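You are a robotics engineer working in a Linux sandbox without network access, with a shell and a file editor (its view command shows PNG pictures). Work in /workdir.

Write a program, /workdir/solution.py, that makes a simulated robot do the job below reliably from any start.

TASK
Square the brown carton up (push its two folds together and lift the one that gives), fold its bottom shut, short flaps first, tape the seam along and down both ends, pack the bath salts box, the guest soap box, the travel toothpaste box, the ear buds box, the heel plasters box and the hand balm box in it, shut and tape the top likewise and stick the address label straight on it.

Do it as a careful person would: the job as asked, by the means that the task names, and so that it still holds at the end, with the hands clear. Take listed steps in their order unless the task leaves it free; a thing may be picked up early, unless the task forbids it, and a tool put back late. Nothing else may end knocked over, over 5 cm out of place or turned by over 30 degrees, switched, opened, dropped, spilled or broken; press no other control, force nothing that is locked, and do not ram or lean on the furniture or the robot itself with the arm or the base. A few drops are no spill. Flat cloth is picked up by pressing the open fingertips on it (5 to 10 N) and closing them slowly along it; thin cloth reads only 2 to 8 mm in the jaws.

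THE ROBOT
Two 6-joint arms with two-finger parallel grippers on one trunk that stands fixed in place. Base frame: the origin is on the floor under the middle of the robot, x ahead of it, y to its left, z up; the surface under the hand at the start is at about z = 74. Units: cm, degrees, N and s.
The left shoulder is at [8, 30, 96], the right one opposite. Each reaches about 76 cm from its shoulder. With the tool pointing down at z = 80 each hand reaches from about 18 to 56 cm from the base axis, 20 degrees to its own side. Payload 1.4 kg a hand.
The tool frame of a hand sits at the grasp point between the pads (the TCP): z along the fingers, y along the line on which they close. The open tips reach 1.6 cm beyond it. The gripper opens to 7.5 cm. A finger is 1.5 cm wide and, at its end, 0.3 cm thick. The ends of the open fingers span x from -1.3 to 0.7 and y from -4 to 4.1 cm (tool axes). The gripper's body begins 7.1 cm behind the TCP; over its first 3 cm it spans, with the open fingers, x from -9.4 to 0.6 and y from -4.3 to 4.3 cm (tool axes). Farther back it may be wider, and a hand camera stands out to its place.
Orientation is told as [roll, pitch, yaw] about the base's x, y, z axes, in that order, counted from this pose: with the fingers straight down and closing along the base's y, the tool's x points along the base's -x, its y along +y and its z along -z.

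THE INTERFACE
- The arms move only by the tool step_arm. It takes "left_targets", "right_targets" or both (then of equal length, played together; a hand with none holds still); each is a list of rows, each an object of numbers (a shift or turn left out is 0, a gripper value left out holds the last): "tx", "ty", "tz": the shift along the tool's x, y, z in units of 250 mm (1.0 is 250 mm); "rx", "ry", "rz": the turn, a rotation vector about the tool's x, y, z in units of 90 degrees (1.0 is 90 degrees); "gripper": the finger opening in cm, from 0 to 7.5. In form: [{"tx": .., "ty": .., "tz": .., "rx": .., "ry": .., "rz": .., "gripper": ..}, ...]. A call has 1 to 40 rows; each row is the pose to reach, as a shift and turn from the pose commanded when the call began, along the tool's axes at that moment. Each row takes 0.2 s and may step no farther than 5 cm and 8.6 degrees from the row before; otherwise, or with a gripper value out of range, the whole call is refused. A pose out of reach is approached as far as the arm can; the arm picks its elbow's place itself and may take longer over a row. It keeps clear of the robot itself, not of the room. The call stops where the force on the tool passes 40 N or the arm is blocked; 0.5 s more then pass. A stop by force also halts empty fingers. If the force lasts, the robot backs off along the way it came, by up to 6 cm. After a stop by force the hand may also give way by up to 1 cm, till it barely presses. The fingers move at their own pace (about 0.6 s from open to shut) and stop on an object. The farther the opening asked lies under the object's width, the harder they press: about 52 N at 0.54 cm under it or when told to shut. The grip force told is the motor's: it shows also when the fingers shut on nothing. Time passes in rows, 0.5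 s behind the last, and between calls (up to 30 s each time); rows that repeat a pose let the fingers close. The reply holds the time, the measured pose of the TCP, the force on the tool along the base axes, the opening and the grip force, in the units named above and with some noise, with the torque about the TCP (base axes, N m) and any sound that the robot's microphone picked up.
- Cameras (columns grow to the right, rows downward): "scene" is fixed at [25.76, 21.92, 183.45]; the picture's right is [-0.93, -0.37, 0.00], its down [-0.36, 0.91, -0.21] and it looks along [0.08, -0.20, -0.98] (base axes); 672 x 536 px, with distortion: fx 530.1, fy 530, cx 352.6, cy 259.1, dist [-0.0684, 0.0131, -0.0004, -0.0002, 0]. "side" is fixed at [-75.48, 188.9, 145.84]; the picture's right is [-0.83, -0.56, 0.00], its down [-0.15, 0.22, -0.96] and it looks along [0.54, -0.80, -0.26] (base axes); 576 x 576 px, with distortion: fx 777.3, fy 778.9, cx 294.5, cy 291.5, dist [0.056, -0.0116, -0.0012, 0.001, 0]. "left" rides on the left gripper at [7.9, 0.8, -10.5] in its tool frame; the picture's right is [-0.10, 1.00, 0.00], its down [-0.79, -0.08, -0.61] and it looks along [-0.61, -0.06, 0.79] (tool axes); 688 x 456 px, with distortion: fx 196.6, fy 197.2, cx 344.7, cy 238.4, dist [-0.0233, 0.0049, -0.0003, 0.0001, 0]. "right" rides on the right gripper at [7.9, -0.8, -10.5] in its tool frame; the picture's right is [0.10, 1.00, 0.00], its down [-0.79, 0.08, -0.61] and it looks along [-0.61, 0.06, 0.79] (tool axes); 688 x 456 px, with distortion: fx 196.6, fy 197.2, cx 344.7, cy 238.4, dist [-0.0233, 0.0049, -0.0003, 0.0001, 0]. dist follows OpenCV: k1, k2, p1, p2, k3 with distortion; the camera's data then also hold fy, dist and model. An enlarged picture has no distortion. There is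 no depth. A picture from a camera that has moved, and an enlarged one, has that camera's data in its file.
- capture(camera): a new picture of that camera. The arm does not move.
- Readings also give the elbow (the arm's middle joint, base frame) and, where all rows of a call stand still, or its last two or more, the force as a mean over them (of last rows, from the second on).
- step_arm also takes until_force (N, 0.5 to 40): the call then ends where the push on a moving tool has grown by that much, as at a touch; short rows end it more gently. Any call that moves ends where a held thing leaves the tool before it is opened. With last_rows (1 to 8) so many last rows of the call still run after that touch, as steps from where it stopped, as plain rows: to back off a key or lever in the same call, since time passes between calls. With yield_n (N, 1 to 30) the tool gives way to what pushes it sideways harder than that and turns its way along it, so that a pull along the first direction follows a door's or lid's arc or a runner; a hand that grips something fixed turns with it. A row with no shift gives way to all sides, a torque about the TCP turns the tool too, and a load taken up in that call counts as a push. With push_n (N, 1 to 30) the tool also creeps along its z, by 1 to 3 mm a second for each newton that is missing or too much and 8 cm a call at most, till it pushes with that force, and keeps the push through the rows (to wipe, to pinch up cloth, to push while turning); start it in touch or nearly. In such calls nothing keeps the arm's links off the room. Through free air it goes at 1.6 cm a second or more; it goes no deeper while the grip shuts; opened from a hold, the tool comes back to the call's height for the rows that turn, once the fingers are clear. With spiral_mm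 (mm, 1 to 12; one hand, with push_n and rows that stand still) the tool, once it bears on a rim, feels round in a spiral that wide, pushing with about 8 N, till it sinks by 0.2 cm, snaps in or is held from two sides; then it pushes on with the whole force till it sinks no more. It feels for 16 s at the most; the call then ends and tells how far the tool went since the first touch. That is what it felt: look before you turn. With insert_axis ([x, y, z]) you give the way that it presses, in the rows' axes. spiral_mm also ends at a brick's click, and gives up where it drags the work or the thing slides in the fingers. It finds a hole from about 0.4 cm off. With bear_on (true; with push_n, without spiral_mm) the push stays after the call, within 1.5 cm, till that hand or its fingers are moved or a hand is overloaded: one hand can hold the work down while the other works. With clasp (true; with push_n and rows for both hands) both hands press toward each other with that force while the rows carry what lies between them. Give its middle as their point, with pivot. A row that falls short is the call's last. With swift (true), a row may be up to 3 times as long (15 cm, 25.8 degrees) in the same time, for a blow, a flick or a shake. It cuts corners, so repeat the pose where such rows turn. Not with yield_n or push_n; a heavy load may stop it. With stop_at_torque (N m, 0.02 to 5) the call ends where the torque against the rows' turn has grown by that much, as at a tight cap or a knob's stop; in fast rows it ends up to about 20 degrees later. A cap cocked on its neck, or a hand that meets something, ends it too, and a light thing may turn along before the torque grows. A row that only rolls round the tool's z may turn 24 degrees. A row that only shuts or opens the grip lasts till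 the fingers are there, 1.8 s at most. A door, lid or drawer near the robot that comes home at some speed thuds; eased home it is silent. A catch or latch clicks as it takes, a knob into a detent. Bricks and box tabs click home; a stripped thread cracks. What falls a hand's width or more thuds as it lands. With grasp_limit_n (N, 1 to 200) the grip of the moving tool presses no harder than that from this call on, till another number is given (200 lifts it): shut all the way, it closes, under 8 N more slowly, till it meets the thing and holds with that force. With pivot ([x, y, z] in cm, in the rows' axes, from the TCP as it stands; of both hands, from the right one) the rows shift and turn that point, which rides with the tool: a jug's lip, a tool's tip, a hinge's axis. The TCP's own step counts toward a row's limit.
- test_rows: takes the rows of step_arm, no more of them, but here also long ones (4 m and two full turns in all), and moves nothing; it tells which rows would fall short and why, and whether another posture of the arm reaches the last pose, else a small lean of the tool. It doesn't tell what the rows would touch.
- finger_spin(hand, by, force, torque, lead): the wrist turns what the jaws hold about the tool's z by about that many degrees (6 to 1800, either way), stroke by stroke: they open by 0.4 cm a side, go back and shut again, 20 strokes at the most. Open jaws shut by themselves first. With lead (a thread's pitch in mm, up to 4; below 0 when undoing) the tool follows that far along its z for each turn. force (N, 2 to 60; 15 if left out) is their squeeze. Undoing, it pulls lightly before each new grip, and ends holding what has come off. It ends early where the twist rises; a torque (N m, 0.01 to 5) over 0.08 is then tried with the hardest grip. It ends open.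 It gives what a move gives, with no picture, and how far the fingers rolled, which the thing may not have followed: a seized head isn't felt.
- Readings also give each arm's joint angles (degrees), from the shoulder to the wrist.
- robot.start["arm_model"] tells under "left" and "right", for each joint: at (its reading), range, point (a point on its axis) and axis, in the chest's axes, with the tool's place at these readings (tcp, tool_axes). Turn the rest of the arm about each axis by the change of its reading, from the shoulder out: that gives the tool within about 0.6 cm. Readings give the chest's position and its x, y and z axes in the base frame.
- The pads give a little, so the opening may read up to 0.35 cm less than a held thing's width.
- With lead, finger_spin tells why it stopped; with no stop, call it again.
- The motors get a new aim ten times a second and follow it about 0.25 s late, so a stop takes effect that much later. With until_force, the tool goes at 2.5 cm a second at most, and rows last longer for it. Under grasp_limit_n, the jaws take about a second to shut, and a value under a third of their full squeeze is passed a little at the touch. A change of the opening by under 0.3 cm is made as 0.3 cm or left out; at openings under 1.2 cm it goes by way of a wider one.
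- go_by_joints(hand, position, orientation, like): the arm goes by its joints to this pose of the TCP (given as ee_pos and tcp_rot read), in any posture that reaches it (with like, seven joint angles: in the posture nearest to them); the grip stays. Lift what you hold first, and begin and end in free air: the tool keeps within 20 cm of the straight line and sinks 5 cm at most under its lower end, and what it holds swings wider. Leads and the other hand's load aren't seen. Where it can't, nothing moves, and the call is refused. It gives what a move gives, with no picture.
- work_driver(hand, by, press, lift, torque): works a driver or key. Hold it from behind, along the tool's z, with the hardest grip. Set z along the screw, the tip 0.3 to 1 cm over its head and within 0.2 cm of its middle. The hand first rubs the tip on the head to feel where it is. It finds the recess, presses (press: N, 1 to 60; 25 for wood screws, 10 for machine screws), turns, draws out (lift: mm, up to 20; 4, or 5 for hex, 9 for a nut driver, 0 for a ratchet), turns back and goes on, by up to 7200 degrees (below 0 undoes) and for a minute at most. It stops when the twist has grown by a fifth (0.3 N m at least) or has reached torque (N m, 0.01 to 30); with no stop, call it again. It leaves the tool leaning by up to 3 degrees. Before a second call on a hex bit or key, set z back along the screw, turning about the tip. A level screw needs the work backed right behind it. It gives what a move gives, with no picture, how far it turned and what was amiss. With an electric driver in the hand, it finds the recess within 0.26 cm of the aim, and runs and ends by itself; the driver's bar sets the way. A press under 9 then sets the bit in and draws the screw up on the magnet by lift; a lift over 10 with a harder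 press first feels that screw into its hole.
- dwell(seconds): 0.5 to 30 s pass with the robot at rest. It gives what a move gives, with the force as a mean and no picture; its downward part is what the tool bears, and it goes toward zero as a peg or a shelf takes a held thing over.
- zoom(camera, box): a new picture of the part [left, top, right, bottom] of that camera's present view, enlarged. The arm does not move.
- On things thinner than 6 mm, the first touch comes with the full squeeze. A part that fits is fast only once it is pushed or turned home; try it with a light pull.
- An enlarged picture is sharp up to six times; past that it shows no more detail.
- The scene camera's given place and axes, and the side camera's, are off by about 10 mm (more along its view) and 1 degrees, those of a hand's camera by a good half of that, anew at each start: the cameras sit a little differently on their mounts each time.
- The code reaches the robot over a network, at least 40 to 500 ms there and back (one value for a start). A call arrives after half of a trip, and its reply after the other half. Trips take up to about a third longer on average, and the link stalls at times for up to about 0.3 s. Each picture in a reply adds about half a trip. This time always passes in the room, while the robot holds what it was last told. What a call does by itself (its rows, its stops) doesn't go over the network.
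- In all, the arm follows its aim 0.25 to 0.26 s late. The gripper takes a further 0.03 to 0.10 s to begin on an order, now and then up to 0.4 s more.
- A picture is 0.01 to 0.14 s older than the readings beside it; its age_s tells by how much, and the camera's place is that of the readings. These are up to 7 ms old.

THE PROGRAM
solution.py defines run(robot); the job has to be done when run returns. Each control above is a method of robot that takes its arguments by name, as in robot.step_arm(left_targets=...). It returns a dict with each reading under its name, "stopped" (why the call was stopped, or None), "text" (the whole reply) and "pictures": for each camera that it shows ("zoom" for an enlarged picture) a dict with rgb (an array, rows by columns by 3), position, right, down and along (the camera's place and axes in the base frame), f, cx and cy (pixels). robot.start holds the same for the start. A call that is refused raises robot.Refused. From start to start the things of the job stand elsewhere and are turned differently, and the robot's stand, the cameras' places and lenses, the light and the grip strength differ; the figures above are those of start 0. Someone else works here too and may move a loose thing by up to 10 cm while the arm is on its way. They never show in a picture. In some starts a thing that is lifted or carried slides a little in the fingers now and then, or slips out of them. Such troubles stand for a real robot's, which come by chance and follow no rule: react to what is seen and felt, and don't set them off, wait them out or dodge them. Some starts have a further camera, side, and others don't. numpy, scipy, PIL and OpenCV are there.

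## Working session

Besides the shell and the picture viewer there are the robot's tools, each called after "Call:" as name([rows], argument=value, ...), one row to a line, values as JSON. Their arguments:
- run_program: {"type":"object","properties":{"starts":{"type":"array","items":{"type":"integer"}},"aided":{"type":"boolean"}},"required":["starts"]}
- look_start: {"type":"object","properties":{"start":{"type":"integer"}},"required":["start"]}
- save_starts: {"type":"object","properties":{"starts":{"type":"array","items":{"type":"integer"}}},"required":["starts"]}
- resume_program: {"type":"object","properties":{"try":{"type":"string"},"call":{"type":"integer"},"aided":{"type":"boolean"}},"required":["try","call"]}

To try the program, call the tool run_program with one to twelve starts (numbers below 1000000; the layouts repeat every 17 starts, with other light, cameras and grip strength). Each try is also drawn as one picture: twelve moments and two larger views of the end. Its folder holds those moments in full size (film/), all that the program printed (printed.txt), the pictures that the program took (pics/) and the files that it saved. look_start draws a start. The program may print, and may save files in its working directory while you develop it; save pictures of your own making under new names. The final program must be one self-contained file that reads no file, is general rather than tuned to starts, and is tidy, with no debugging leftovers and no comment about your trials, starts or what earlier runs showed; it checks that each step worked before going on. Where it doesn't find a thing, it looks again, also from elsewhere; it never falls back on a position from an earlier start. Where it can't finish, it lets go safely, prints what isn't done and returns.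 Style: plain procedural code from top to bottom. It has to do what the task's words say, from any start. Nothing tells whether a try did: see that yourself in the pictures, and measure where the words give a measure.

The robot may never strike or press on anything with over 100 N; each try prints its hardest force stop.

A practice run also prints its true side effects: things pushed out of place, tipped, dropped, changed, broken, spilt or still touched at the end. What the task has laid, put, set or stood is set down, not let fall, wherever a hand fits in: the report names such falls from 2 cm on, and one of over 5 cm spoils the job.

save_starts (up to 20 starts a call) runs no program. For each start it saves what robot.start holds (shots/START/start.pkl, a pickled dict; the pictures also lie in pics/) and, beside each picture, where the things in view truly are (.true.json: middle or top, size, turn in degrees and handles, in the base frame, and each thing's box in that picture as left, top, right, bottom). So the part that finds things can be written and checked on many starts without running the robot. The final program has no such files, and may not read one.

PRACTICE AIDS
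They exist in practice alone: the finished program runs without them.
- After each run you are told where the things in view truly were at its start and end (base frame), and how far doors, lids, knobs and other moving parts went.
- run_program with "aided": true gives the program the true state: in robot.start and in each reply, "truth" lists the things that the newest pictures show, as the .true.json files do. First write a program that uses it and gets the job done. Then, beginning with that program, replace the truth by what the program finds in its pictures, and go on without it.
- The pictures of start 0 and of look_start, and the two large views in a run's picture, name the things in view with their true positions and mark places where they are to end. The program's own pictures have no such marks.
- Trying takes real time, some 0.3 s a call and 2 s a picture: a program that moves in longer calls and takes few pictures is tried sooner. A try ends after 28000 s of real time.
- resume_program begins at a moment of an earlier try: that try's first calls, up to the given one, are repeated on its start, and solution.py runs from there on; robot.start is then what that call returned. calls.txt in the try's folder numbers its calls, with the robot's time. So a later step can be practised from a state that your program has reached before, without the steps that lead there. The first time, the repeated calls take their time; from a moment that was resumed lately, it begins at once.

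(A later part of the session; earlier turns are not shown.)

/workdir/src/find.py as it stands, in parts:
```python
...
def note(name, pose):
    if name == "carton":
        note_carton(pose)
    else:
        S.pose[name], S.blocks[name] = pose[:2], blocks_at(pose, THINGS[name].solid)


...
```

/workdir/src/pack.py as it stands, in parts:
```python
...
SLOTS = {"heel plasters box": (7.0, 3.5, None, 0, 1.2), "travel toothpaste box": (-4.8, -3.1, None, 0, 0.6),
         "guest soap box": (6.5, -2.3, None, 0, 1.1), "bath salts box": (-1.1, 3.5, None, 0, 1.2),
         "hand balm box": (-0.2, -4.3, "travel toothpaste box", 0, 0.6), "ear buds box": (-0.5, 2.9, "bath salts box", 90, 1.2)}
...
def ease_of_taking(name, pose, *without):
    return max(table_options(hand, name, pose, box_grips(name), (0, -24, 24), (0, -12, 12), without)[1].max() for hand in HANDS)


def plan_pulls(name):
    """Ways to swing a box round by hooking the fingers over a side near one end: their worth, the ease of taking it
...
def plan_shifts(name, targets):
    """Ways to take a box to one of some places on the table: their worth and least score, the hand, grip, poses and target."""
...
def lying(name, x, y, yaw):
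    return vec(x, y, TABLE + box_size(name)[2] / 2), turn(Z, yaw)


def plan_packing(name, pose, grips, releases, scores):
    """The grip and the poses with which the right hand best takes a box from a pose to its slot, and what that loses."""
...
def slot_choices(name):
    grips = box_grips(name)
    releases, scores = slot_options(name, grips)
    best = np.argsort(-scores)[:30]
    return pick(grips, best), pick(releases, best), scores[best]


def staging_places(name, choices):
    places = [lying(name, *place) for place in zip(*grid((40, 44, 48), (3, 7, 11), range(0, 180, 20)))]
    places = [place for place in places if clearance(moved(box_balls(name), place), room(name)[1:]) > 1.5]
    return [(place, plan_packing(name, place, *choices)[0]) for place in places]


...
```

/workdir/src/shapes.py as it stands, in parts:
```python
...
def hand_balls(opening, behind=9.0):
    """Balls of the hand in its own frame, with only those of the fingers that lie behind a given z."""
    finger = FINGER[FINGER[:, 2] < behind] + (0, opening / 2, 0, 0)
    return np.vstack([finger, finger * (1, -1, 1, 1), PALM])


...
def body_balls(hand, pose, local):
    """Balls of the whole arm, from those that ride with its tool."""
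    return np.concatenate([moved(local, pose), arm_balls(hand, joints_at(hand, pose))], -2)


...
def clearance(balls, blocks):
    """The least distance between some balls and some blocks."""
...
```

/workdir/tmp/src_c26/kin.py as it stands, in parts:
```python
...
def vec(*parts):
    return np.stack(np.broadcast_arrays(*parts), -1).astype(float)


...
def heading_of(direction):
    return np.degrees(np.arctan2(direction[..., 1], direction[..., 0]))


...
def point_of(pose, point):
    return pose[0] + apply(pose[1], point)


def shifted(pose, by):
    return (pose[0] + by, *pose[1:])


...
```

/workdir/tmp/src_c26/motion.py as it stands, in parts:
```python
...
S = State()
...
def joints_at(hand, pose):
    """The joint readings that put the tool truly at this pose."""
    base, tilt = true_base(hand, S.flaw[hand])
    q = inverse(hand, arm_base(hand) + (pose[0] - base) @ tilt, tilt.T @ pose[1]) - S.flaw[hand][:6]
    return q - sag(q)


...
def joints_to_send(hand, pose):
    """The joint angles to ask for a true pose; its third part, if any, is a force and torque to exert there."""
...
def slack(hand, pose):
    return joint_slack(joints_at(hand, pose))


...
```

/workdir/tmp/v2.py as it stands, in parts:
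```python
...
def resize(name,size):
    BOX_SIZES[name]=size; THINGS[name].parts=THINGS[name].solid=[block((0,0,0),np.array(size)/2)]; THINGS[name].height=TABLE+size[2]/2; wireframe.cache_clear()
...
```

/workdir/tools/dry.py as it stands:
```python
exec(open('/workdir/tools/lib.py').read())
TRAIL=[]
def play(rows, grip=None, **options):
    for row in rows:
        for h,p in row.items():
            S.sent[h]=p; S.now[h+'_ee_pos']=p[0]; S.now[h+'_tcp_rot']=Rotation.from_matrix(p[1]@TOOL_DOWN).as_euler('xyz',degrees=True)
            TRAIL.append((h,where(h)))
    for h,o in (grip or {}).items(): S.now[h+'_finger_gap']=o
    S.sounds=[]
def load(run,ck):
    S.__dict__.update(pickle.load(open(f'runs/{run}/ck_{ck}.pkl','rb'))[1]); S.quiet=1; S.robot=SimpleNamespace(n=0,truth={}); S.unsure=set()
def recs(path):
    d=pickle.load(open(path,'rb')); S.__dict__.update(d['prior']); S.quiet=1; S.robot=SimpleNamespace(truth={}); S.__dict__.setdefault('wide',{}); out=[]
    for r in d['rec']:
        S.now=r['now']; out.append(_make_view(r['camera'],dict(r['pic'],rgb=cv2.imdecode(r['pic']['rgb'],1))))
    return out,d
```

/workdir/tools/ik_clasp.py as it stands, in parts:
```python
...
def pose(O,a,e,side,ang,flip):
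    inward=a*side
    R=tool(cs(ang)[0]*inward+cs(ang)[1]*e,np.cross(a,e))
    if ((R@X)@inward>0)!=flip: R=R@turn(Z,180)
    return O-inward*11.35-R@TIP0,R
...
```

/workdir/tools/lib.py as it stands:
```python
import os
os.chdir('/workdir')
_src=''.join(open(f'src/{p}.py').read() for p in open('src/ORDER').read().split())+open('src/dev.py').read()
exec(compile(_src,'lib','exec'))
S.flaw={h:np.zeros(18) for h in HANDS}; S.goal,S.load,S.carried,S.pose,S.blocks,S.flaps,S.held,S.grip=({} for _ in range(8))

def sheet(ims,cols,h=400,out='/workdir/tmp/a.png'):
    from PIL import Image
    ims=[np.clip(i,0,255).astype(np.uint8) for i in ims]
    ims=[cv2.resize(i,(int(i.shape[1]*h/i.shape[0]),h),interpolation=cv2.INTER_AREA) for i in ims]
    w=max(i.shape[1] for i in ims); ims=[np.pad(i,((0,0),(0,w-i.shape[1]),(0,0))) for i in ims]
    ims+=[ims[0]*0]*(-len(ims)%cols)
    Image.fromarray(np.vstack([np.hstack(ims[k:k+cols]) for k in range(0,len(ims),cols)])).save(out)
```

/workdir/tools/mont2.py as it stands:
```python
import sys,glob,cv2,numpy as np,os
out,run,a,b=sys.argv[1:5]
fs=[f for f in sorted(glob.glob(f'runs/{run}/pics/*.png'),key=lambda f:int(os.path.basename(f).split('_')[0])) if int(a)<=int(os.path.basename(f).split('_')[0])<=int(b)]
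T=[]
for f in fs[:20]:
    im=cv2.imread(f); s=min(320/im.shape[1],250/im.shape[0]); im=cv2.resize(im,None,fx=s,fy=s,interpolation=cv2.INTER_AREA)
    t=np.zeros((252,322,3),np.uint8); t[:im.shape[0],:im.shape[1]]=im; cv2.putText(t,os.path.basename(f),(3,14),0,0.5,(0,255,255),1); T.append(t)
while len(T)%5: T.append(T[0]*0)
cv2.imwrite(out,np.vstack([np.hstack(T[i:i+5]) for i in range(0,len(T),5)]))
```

View /workdir/tmp/m243.png

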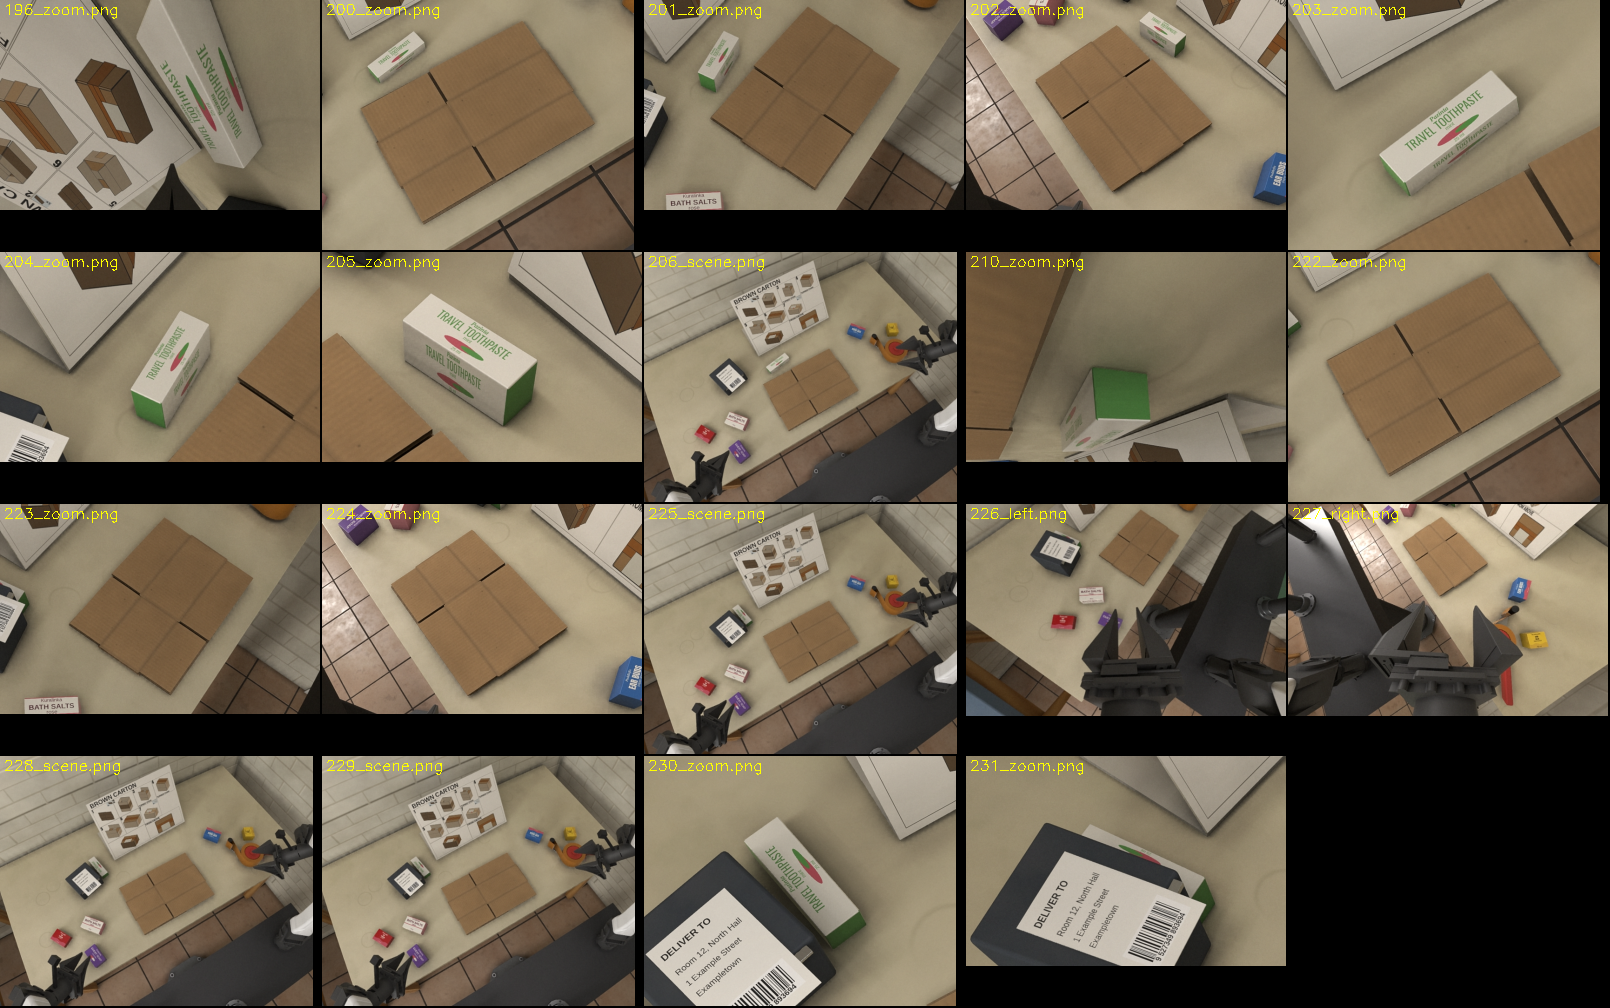

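```bash
cd /workdir && python3 tools/mont2.py tmp/m240.png 149_start240 636 677; export OMP_NUM_THREADS=1; cat > tmp/d240.py <<'E'
exec(open('/workdir/tools/dry.py').read())
load('148_start172','09')
name='travel toothpaste box'
for n in SLOTS: say(n,S.pose[n][0].round(1),round(heading_of(S.pose[n][1][:,0])))
say('gun',S.pose['gun'][0], 'home', S.home[0])
note(name,lying(name,67.1,-51.5,161)); note('ear buds box',lying('ear buds box',66.8,-37.4,heading_of(S.pose['ear buds box'][1][:,0]))); note('hand balm box',lying('hand balm box',55.7,-59.9,-30))
say('ease',ease_of_taking(name,S.pose[name]))
ch=slot_choices(name)
say('direct',plan_packing(name,S.pose[name],*ch)[0])
plans=plan_shifts(name,staging_places(name,ch))
p=max(plans,key=lambda p:p[0]); say(p[0],p[1],p[2],joints_at(p[2],p[4]).round(1),slack(p[2],p[4]), joints_to_send(p[2],p[4]).round(1), joints_at(p[2],shifted(p[4],4*Z)).round(1))
pl=plan_pulls(name); say([(round(a[0],2),round(a[1],2),a[2]) for a in pl])
E
python3 tmp/d240.py; grep -n "def hand_balls" -A16 src/*.py; grep -n "^TIP\|^STAND\|^BOX_SIZES" -A1 src/*.py; grep -n "def with_tip" -A4 src/*.py; grep -n "def body_balls" -A10 src/*.py
```

```text
heel plasters box [47.2 40.  75.2] -167
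travel toothpaste box [ 67.1 -47.7  75.4] -16
guest soap box [51.3 24.2 75.5] 173
bath salts box [39.9 29.5 76. ] 167
hand balm box [ 35.5 -39.8  76. ] -19
ear buds box [ 66.9 -37.7  75.9] 72
gun [ 42.86 -55.19  76.9 ] home [ 49.71 -55.68  76.9 ]
ease 1.5
direct -6.31473304137165
4.440619117536894 1.5 right [-20.2  66.7  61.7   1.4  -1.8   0.1] 39.651394020215065 [-20.2  66.7  61.7   1.4  -1.8   0.1] [-20.1  62.4  60.6   6.8  -1.8   0.1]
[]
src/shapes.py:24:def hand_balls(opening, behind=9.0):
src/shapes.py-25-    """Balls of the hand in its own frame, with only those of the fingers that lie behind a given z."""
src/shapes.py-26-    finger = FINGER[FINGER[:, 2] < behind] + (0, opening / 2, 0, 0)
src/shapes.py-27-    return np.vstack([finger, finger * (1, -1, 1, 1), PALM])
src/shapes.py-28-
src/shapes.py-29-
src/shapes.py-30-def arm_balls(hand, q):
src/shapes.py-31-    (shoulder, elbow, bend, wrist, centre, _), _ = arm_chain(hand, q)
src/shapes.py-32-    motor = centre + 6.5 * turn(Z, q[..., 0]) @ turn(Y, q[..., 1:4].sum(-1) - 180) @ X
src/shapes.py-33-    corner = centre + 1.38 * (motor - centre) - 0.32 * (wrist - centre)
src/shapes.py-34-    links = ((0.8 * shoulder + 0.2 * elbow, elbow, 4, 4.5), (elbow, bend, 1, 6.0), (elbow, elbow, 1, 7.5),
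src/shapes.py-35-             (bend, wrist, 5, 4.2), (wrist, centre, 2, 3.9), (wrist, motor, 2, 3.1), (centre, motor, 2, 3.1), (motor, corner, 1, 0.85))
src/shapes.py-36-    centres = np.stack([a + (b - a) * (k + 1) / n for a, b, n, _ in links for k in range(n)], -2)
src/shapes.py-37-    radii = np.array([[r] for _, _, n, r in links for _ in range(n)])
src/shapes.py-38-    return np.concatenate([centres, np.broadcast_to(radii, centres.shape[:-1] + (1,))], -1)
src/shapes.py-39-
src/shapes.py-40-
src/find.py:14:BOX_SIZES = {"heel plasters box": (7.5, 5.0, 2.4), "travel toothpaste box": (11.5, 3.4, 2.8), "guest soap box": (8.2, 5.2, 3.0),
src/find.py-15-             "bath salts box": (8.8, 5.2, 4.0), "hand balm box": (5.6, 4.8, 4.0), "ear buds box": (7.8, 4.8, 3.8)}
--
src/fold.py:5:TIP_BALL = vec(-0.2, 0, 1.1)
src/fold.py-6-FORK, SPREAD = 3.5, 6.5
--
src/shapes.py:16:TIP = vec(-0.2, 0, 1.6)
src/shapes.py-17-
--
src/shapes.py:78:STAND = block((0, 0, 86.3), (18.5, 42.5, 3.2))
src/shapes.py-79-MAST = block((-2.5, 0, 125), (4, 4, 40))
src/fold.py:12:def with_tip(pose, push, tip=TIP_BALL):
src/fold.py-13-    """The same pose, pushing with the fingertips."""
src/fold.py-14-    return placed(point_of(pose, tip), pose[1], tip, push)
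src/fold.py-15-
src/fold.py-16-
src/shapes.py:41:def body_balls(hand, pose, local):
src/shapes.py-42-    """Balls of the whole arm, from those that ride with its tool."""
src/shapes.py-43-    return np.concatenate([moved(local, pose), arm_balls(hand, joints_at(hand, pose))], -2)
src/shapes.py-44-
src/shapes.py-45-
src/shapes.py-46-def block(centre, half, R=np.eye(3)):
src/shapes.py-47-    return np.asarray(centre, float), R, np.asarray(half, float)
src/shapes.py-48-
src/shapes.py-49-
src/shapes.py-50-def blocks_at(pose, blocks):
src/shapes.py-51-    return [(*compose(pose, one), one[2]) for one in blocks]
```

View /workdir/tmp/m240.png

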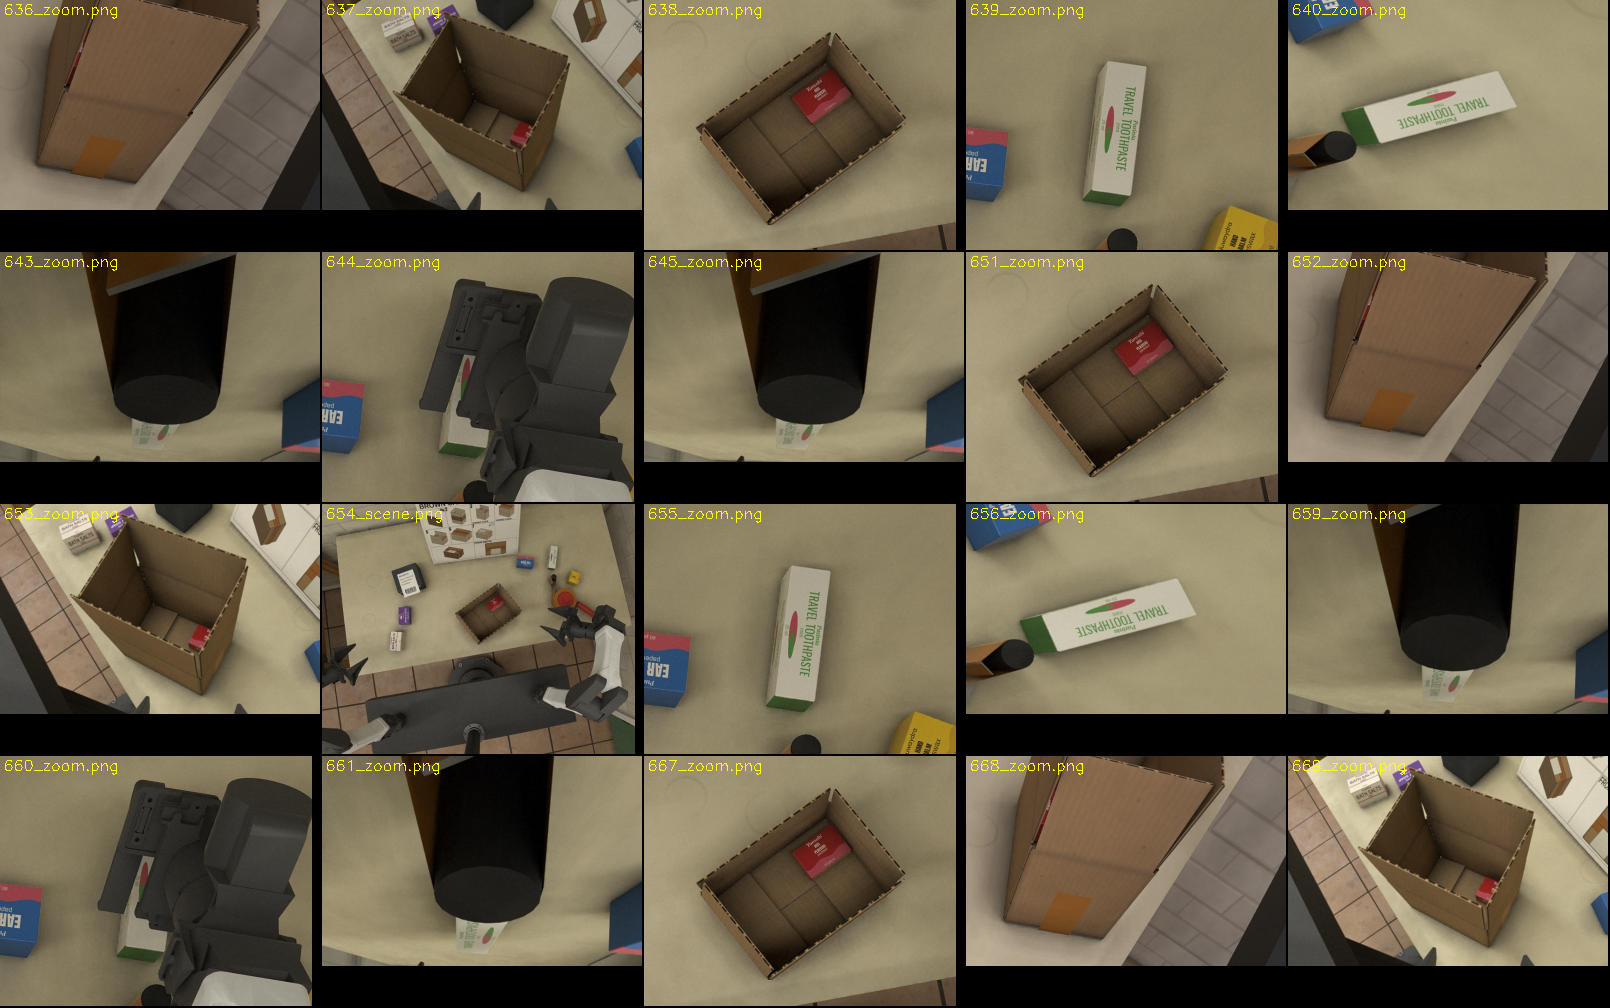

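```bash
cd /workdir && sed -n 1,23p src/shapes.py; sed -n 52,80p src/shapes.py; grep -n "GUN\|ROLLER" src/find.py src/tape.py src/shapes.py | head -24; grep -n "def note" -A10 src/*.py;  grep -n "def let_go" -A10 src/*.py; sed -n 18,58p src/tape.py; sed -n 72,84p src/tape.py; cat runs/149_start240/pics/643_zoom.json; echo; cat runs/149_start240/pics/659_zoom.json; echo; cat runs/149_start240/pics/707_zoom.json
```

```text
# ---------------------------------------------------------------- shapes and clearance

# Balls (x, y, z, radius) in the tool frame that cover a finger, y from its inner face, and the rest of the hand.
FINGER = np.array([
    (0.25, 0.15, 1.3, 0.3), (-0.6, 0.15, 1.3, 0.3), (0.2, 0.3, 0.2, 0.4), (-0.7, 0.3, 0.2, 0.4), (-1.6, 0.3, 0.2, 0.4),
    (0.1, 0.5, -1.2, 0.5), (-1.3, 0.5, -1.2, 0.5), (-2.7, 0.5, -1.2, 0.5), (-0.1, 0.8, -2.7, 0.75),
    (-2.0, 0.8, -2.7, 0.75), (-3.8, 0.8, -2.7, 0.75), (-0.3, 1.2, -4.3, 1.0), (-2.6, 1.2, -4.3, 1.0),
    (-4.9, 1.2, -4.3, 1.0), (-0.4, 1.7, -6.2, 1.1), (-2.5, 1.7, -6.2, 1.1), (-4.6, 1.7, -6.2, 1.1),
    (-6.6, 1.7, -6.0, 1.1), (-8.6, 1.7, -6.5, 1.1)])
PALM = np.array(
    [(x, y, -8.3, 1.3) for x in (-8.3, -5.7, -3.1, -0.5) for y in (-3.3, -1.1, 1.1, 3.3)]
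    + [(-4.4, 0, -11.5, 3.0), (-4.4, 0, -14.5, 3.0), (-8.2, 0, -10.4, 1.8), (-4.4, 0, -17.0, 3.6)]
    + [(x, 0, -12.6, 0.8) for x in (-0.5, 1.0, 2.5, 4.0, 5.5, 7.0)] + [(8.5, 0, -12.1, 2.0)])
TIP = vec(-0.2, 0, 1.6)


def moved(balls, pose):
    centres = pose[0][..., None, :] + balls[:, :3] @ transposed(pose[1])
    return np.concatenate([centres, np.broadcast_to(balls[:, 3:], centres.shape[:-1] + (1,))], -1)




def clearance(balls, blocks):
    """The least distance between some balls and some blocks."""
    least = np.full(balls.shape[:-2], 99.0)
    points = balls[..., :3].reshape(-1, 3)
    low, high = points.min(0, initial=999), points.max(0, initial=-999)
    for centre, R, half in blocks:
        if (abs(centre - (low + high) / 2) < abs(R) @ half + (high - low) / 2 + 9).all():
            x, y, z = abs(R.T @ (points - centre).T) - half[:, None]
            outside = np.sqrt(np.maximum(x, 0) ** 2 + np.maximum(y, 0) ** 2 + np.maximum(z, 0) ** 2)
            distance = outside + np.minimum(np.maximum(x, np.maximum(y, z)), 0)
            least = np.minimum(least, (distance.reshape(balls.shape[:-1]) - balls[..., 3]).min(-1))
    return least


def apart(a, b):
    """The least distance between some balls and one set of others."""
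    least, p = np.full(a.shape[:-2], 99.0), a[..., :3]
    for some in np.array_split(b, 1 + len(b) * a.size // 8000000):
        squares = (p * p).sum(-1)[..., None] + (some[:, :3] ** 2).sum(-1) - 2 * p @ some[:, :3].T
        least = np.minimum(least, (np.sqrt(np.maximum(squares, 0)) - a[..., 3:] - some[:, 3]).min((-1, -2), initial=99))
    return least


TABLE_TOP = block((70, 0, TABLE - 5), (55, 90, 5))
STAND = block((0, 0, 86.3), (18.5, 42.5, 3.2))
MAST = block((-2.5, 0, 125), (4, 4, 40))

src/tape.py:6:ROLLER, ROLL, ROLLER_RADIUS = vec(14.17, -5.05, 0), vec(3.6, 0.9, 0), 1.2
src/tape.py:7:GUN_WEIGHT, GUN_CENTRE = 4.3, vec(3, -0.5, 0)
src/tape.py:9:GUN_GIVE = 0.2
src/tape.py:10:GUN_BALLS = np.array([(*(ROLL + 3.4 * toward(a) + z * Z), 2.0) for a in range(0, 360, 40) for z in (-1, 1)]
src/tape.py:12:                     + [(*(ROLLER + z * Z), ROLLER_RADIUS) for z in (-1.6, 0, 1.6)] + [(11.5, -3.2, -2, 1.2), (9.5, -2.2, -2, 1.6)])
src/tape.py:14:GUN_GRIPS = [(vec(-6, -1.7, -0.6), aim(0, lean, roll))
src/tape.py:16:PLAIN_GRIP, TAPING_GRIP = GUN_GRIPS[:2]
src/tape.py:17:END_WALL, SEAM_END, TAIL, HOLDING = LONG + ROLLER_RADIUS, LONG - ROLLER_RADIUS, 6.3, 20
src/tape.py:29:    return first_good(GUN_GRIPS, lambda grip: min(slack("right", backed_off(compose(pose, grip), by)) for by in (0, 6)), 5)
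src/tape.py:45:    take_up("right", "gun", grip, GUN_BALLS)
src/tape.py:46:    S.load["right"] = GUN_WEIGHT, point_of(invert(grip), GUN_CENTRE)
src/tape.py:63:        balls = moved(GUN_BALLS, pose)
src/tape.py:102:    return S.pose["carton"][0] + along * seam_direction() + (HIGH + WALL / 2 + ROLLER_RADIUS - down) * Z
src/tape.py:108:    return placed(roller_spot(along, down), gun_axes(seam_direction(), tilt) @ grip[1], point_of(invert(grip), ROLLER), push)
src/tape.py:112:    return np.vstack([hand_balls(2.2), moved(GUN_BALLS, invert(TAPING_GRIP))])
src/tape.py:118:    return roller_spot(6, ROLLER_RADIUS - 0.5) - R @ TIP_BALL, R
src/tape.py:126:    poses = roller_spot(along[:, None], ROLLER_RADIUS - 0.5) + 5 * np.cross(seam_direction(), Z) - R @ TIP_BALL, R
src/tape.py:186:    roller = point_of(compose(where("right"), invert(S.grip["right"])), ROLLER)
src/tape.py:187:    slid = (roller - roller_spot(-END_WALL, 0)) @ seam_direction() - GUN_GIVE * S.push
src/tape.py:269:    points = roller_spot(np.linspace(1 - LONG, LONG - 1, 15)[:, None], ROLLER_RADIUS)
src/tape.py:276:    points = roller_spot(SIDE[hand] * LONG, ROLLER_RADIUS + np.linspace(1.0, 3.4, 7)[:, None])
src/find.py:36:def note(name, pose):
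src/find.py-37-    if name == "carton":
src/find.py-38-        note_carton(pose)
src/find.py-39-    else:
src/find.py-40-        S.pose[name], S.blocks[name] = pose[:2], blocks_at(pose, THINGS[name].solid)
src/find.py-41-
src/find.py-42-
src/find.py-43-def forget(name):
src/find.py-44-    if name in S.pose:
src/find.py-45-        S.former[name] = S.pose.pop(name)
src/find.py-46-    for key in CARTON_PARTS if name == "carton" else [name]:
--
src/find.py:273:def note_box(name, size, pose):
src/find.py-274-    BOX_SIZES[name], THINGS[name] = size, box_thing(size, THINGS[name].colours)
src/find.py-275-    wireframe.cache_clear()
src/find.py-276-    note(name, (pose[0] * (1, 1, 0) + THINGS[name].height * Z, pose[1]))
src/find.py-277-
src/find.py-278-
src/find.py-279-def fits_on_some_face(name, views):
src/find.py-280-    """Try a box on each of its faces, as it may have tumbled."""
src/find.py-281-    size, pose = BOX_SIZES[name], S.pose[name]
src/find.py-282-    fits = [(0.72, size, pose)]
src/find.py-283-    for k, yaw in itertools.product(range(3), (0, 90)):
--
src/fold.py:42:def note_flaps(pair, end, angle):
src/fold.py-43-    S.flaps.update(flaps_at(pair, end, angle))
src/fold.py-44-    note_carton(S.pose["carton"])
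src/fold.py-45-
src/fold.py-46-
src/fold.py-47-def flap_spot(face, end, angle, reach=None):
src/fold.py-48-    """Where the middle of the fingertips lies when they touch a flap's outer face, and that face's normal."""
src/fold.py-49-    pose = compose(S.pose["carton"], flap_frame(face, end, angle, S.shear))
src/fold.py-50-    reach = np.interp(angle, BREAK_ANGLES, BREAK_REACH) if reach is None else reach
src/fold.py-51-    return point_of(pose, vec(0, reach, 0.6 + WALL / 2)), pose[1][:, 2]
src/fold.py-52-
--
src/shapes.py:126:def note_carton(pose, shear=None):
src/shapes.py-127-    S.pose["carton"], S.shear = pose[:2], shear or S.shear
src/shapes.py-128-    for name, blocks in carton_parts(S.flaps, S.shear).items():
src/shapes.py-129-        S.blocks[name] = blocks_at(pose, blocks)
src/shapes.py-130-
src/shapes.py-131-
src/shapes.py-132-def carton_state():
src/shapes.py-133-    return S.pose["carton"], S.shear, dict(S.flaps)
src/shapes.py-134-
src/shapes.py-135-
src/shapes.py-136-def suppose(state):
--
src/square.py:20:def note_flat(place, heading, shear):
src/square.py-21-    R = flat_axes(heading)
src/square.py-22-    note_carton((place + WALL / 2 * Z - R @ wall_frame("front", shear)[0], R), shear)
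src/square.py-23-
src/square.py-24-
src/square.py-25-def squaring_place():
src/square.py-26-    return vec(47.5, np.clip(flat_place(S.pose["carton"])[0][1], -3, 0), TABLE), -90.0
src/square.py-27-
src/square.py-28-
src/square.py-29-def at_squaring_place():
src/square.py-30-    (place, heading), target = flat_place(S.pose["carton"]), squaring_place()
src/find.py:408:def let_go(hand, pose, opening):
src/find.py-409-    """Open the fingers from the thing that they have set down at this pose."""
src/find.py-410-    note(empty_hand(hand), pose)
src/find.py-411-    fingers(**{hand: opening}, grasp_limit_n=200)
src/find.py-412-
src/find.py-413-
src/find.py-414-def look_in_hand(hand, sway=4.0):
src/find.py-415-    """Measure how a thing sits in the hand: nearly as it was taken, turned by about so many degrees, or slid far in the fingers."""
src/find.py-416-    def outline(pose):
src/find.py-417-        S.pose[name] = pose
src/find.py-418-        return outline_score(views, [name])
# The roller's places along the seam and below the top, and the gun's tilts.
FIRST_WALL = ((-END_WALL - 1.5, 6.0, 10), (-END_WALL, -1, 10))
LAST_WALL = ((SEAM_END, 0, 30), (END_WALL + 1, -1, 58), (END_WALL, TAIL, 55), (END_WALL, TAIL, 35))


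def at_gun(pose, grip):
    """How much room the right hand has to take the gun with a grip."""
    return min(margin("right", backed_off(compose(pose, grip), by), hand_balls(5.5), room("gun")[1:]) for by in (0, 6))


def handiest_grip(pose):
    return first_good(GUN_GRIPS, lambda grip: min(slack("right", backed_off(compose(pose, grip), by)) for by in (0, 6)), 5)


def take_gun(grip):
    """Take the gun by its handle and raise it a little."""
    for name in [name for name in SLOTS if name in S.pose and name not in S.packed]:
        if clearance(moved(hand_balls(5.5), compose(S.pose["gun"], grip)), S.blocks[name]) < 0.2:
            move_aside(name)
    fingers(right=5.5)
    go("right", backed_off(compose(S.pose["gun"], grip), 6))
    stayed("gun")
    pose = compose(S.pose["gun"], grip)
    move(right=[backed_off(pose, 3), pose], step=1.0, hold=1)
    fingers(5, right=0)
    require(abs(gap("right") - 2.2) < 0.5, "the fingers missed the gun's handle")
    S.home = S.home or S.pose["gun"]
    take_up("right", "gun", grip, GUN_BALLS)
    S.load["right"] = GUN_WEIGHT, point_of(invert(grip), GUN_CENTRE)
    lift(2.5 * Z, "right", step=1.0)


def lay_gun(target):
    pose = compose(target, S.grip["right"])
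    go("right", shifted(pose, 2.5 * Z))
    move(right=[pose], step=0.6)
    S.load.clear()
    move(right=[pose], hold=1)
    let_go("right", target, 5.5)
    move(right=[backed_off(pose, 6)])

    target = first_good(sorted(places, key=lambda pose: norm(pose[0] - (42, -54, 77))), judge, 2.0)
    dbg('gun to', target[0], heading_of(target[1][:, 0]))
    lay_gun(target)
    stand_by("right")
    relocate("gun")


def fetch_gun(grip):
    relocate("gun")
    if at_gun(S.pose["gun"], grip) < 0.3:
        turn_gun()
    take_gun(grip)

{"position": [53.05, -48.05, 81.92], "right": [0.2665, 0.9624, -0.0537], "down": [0.0434, 0.0437, 0.9981], "along": [0.9628, -0.2683, -0.0301], "f": 395.6, "cx": 306.1, "cy": 491.1, "age_s": 0.023}
{"position": [53.18, -47.95, 82.11], "right": [0.2744, 0.9602, -0.0509], "down": [0.0439, 0.0404, 0.9982], "along": [0.9606, -0.2761, -0.0311], "f": 399.1, "cx": 311.0, "cy": 495.5, "age_s": 0.048}
{"position": [53.09, -47.95, 82.02], "right": [0.2749, 0.9601, -0.0509], "down": [0.0422, 0.0409, 0.9982], "along": [0.9606, -0.2766, -0.0293], "f": 397.4, "cx": 308.1, "cy": 493.4, "age_s": 0.05}
```

```bash
cd /workdir && sed -n 4,35p src/find.py; export OMP_NUM_THREADS=1; cat >> tmp/d240.py <<'E'
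say('gun heading',heading_of(S.pose['gun'][1][:,0]))
pose=p[4]; say('cam',point_of(pose,vec(7.9,-0.8,-10.5)).round(1),'tcp',pose[0].round(1), pose[1][:,2].round(2))
b=body_balls('right',pose,hand_balls(7.5)); 
for k,v in S.blocks.items(): 
    c=clearance(b,v)
    if c<5: say(k,c)
E
python3 tmp/d240.py | tail -7; python3 -c "
import cv2,numpy as np
a=cv2.imread('runs/149_start240/pics/654_scene.png')[60:300,400:640]; a=cv2.resize(a,(600,600),interpolation=cv2.INTER_CUBIC)
b=cv2.imread('runs/149_start240/pics/643_zoom.png'); b=cv2.resize(b,(800,600))
cv2.imwrite('tmp/g240.png',np.hstack([a,b]))"
```

```text
def thing(colours, parts, height, width=5.0, round=(), solid=None, anchor=np.zeros(3)):
    """Its colours and parts, the height of its frame, the width and middle of its patch of colour, and the blocks to keep clear of."""
    return SimpleNamespace(colours=colours, parts=parts, height=height, width=width, round=round, solid=solid or parts, anchor=anchor)


def box_thing(size, colours):
    return thing(colours, [block((0, 0, 0), np.array(size) / 2)], TABLE + size[2] / 2)


BOX_SIZES = {"heel plasters box": (7.5, 5.0, 2.4), "travel toothpaste box": (11.5, 3.4, 2.8), "guest soap box": (8.2, 5.2, 3.0),
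             "bath salts box": (8.8, 5.2, 4.0), "hand balm box": (5.6, 4.8, 4.0), "ear buds box": (7.8, 4.8, 3.8)}
BOX_COLOURS = ("red pink", "white green", "purple", "white pink", "yellow", "blue pink")
LABEL = block((0, 0, 0), (3.8, 5.7, 0.02))
THINGS = {
    "carton": thing("brown tape", carton_shape(90.0, (0.0,) * 8), TABLE + 0.62, 25),
    "leaflet": thing("white brown tape", [block((0, -2.95, 0), (21, 0.2, 14.85), turn(X, -26.8))], 87.3),
    "gun": thing("red tape", [block((-9, -1.7, -0.4), (6.35, 1.1, 2.1)), block((3.6, 0.9, 0.1), (5.3, 5.3, 2.4)),
                              block((3.6, 0.9, 2.55), (3.65, 3.65, 0.05)), block((14.17, -5.05, 0.1), (1.2, 1.2, 2.6))], 76.9, 10,
                 round=(1, 2, 3), anchor=vec(3.6, 0.9, 0)),
    "label": thing("white", [LABEL], 81.5, 8, solid=[LABEL, block((0, 2.6, -3.8), (6, 5.9, 3.7))]),
    **{name: box_thing(size, colours) for (name, size), colours in zip(BOX_SIZES.items(), BOX_COLOURS)}}
ON_TABLE = np.array([1.0, 1, 0, 0, 0, 4])
ARM_SPREAD = np.array([0.4, 0.4, 0.5, 2.2, 1.5, 3.5, 0.4, 0.4, 1.1, 0.4, 0.4, 0.4, 0.2, 0.25, 0.3, 0.2, 0.4, 0])
FLAW_SPREAD = {"scene": np.array([0.7, 0.7, 2.0, 0.8, 0.8, 0.8]), "left": ARM_SPREAD, "right": ARM_SPREAD}
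UNKNOWN = [block((70, 0, 78), (52, 80, 4.5)), block((75, 0, 90), (15, 60, 14))]
# Postures of the left arm from which its camera sees the table; the right arm takes their mirror images.
SURVEY = np.array([(35, 6, 152, -50, 70, 86), (8, 28, 120, 75, 65, -99), (25, 30, 102, 76, 56, 54),
                   (-45, 44, 74, 77, -19, 73), (-44, 57, 47, 69, -23, 108), (-51, 54, 37, 75, -34, -91),
                   (-64, 14, 158, -75, -27, -99), (-66, -1, 158, -40, -76, 47)], float)


[]
gun heading 35.4215546472012
cam [ 54.6 -48.   77.5] tcp [ 67.2 -51.5  76.3] [ 0.7  -0.24 -0.67]
ear buds box 3.714227600549081
hand balm box 4.110503742497643
travel toothpaste box 1.8999999999999975
gun 2.0830908673272086
```

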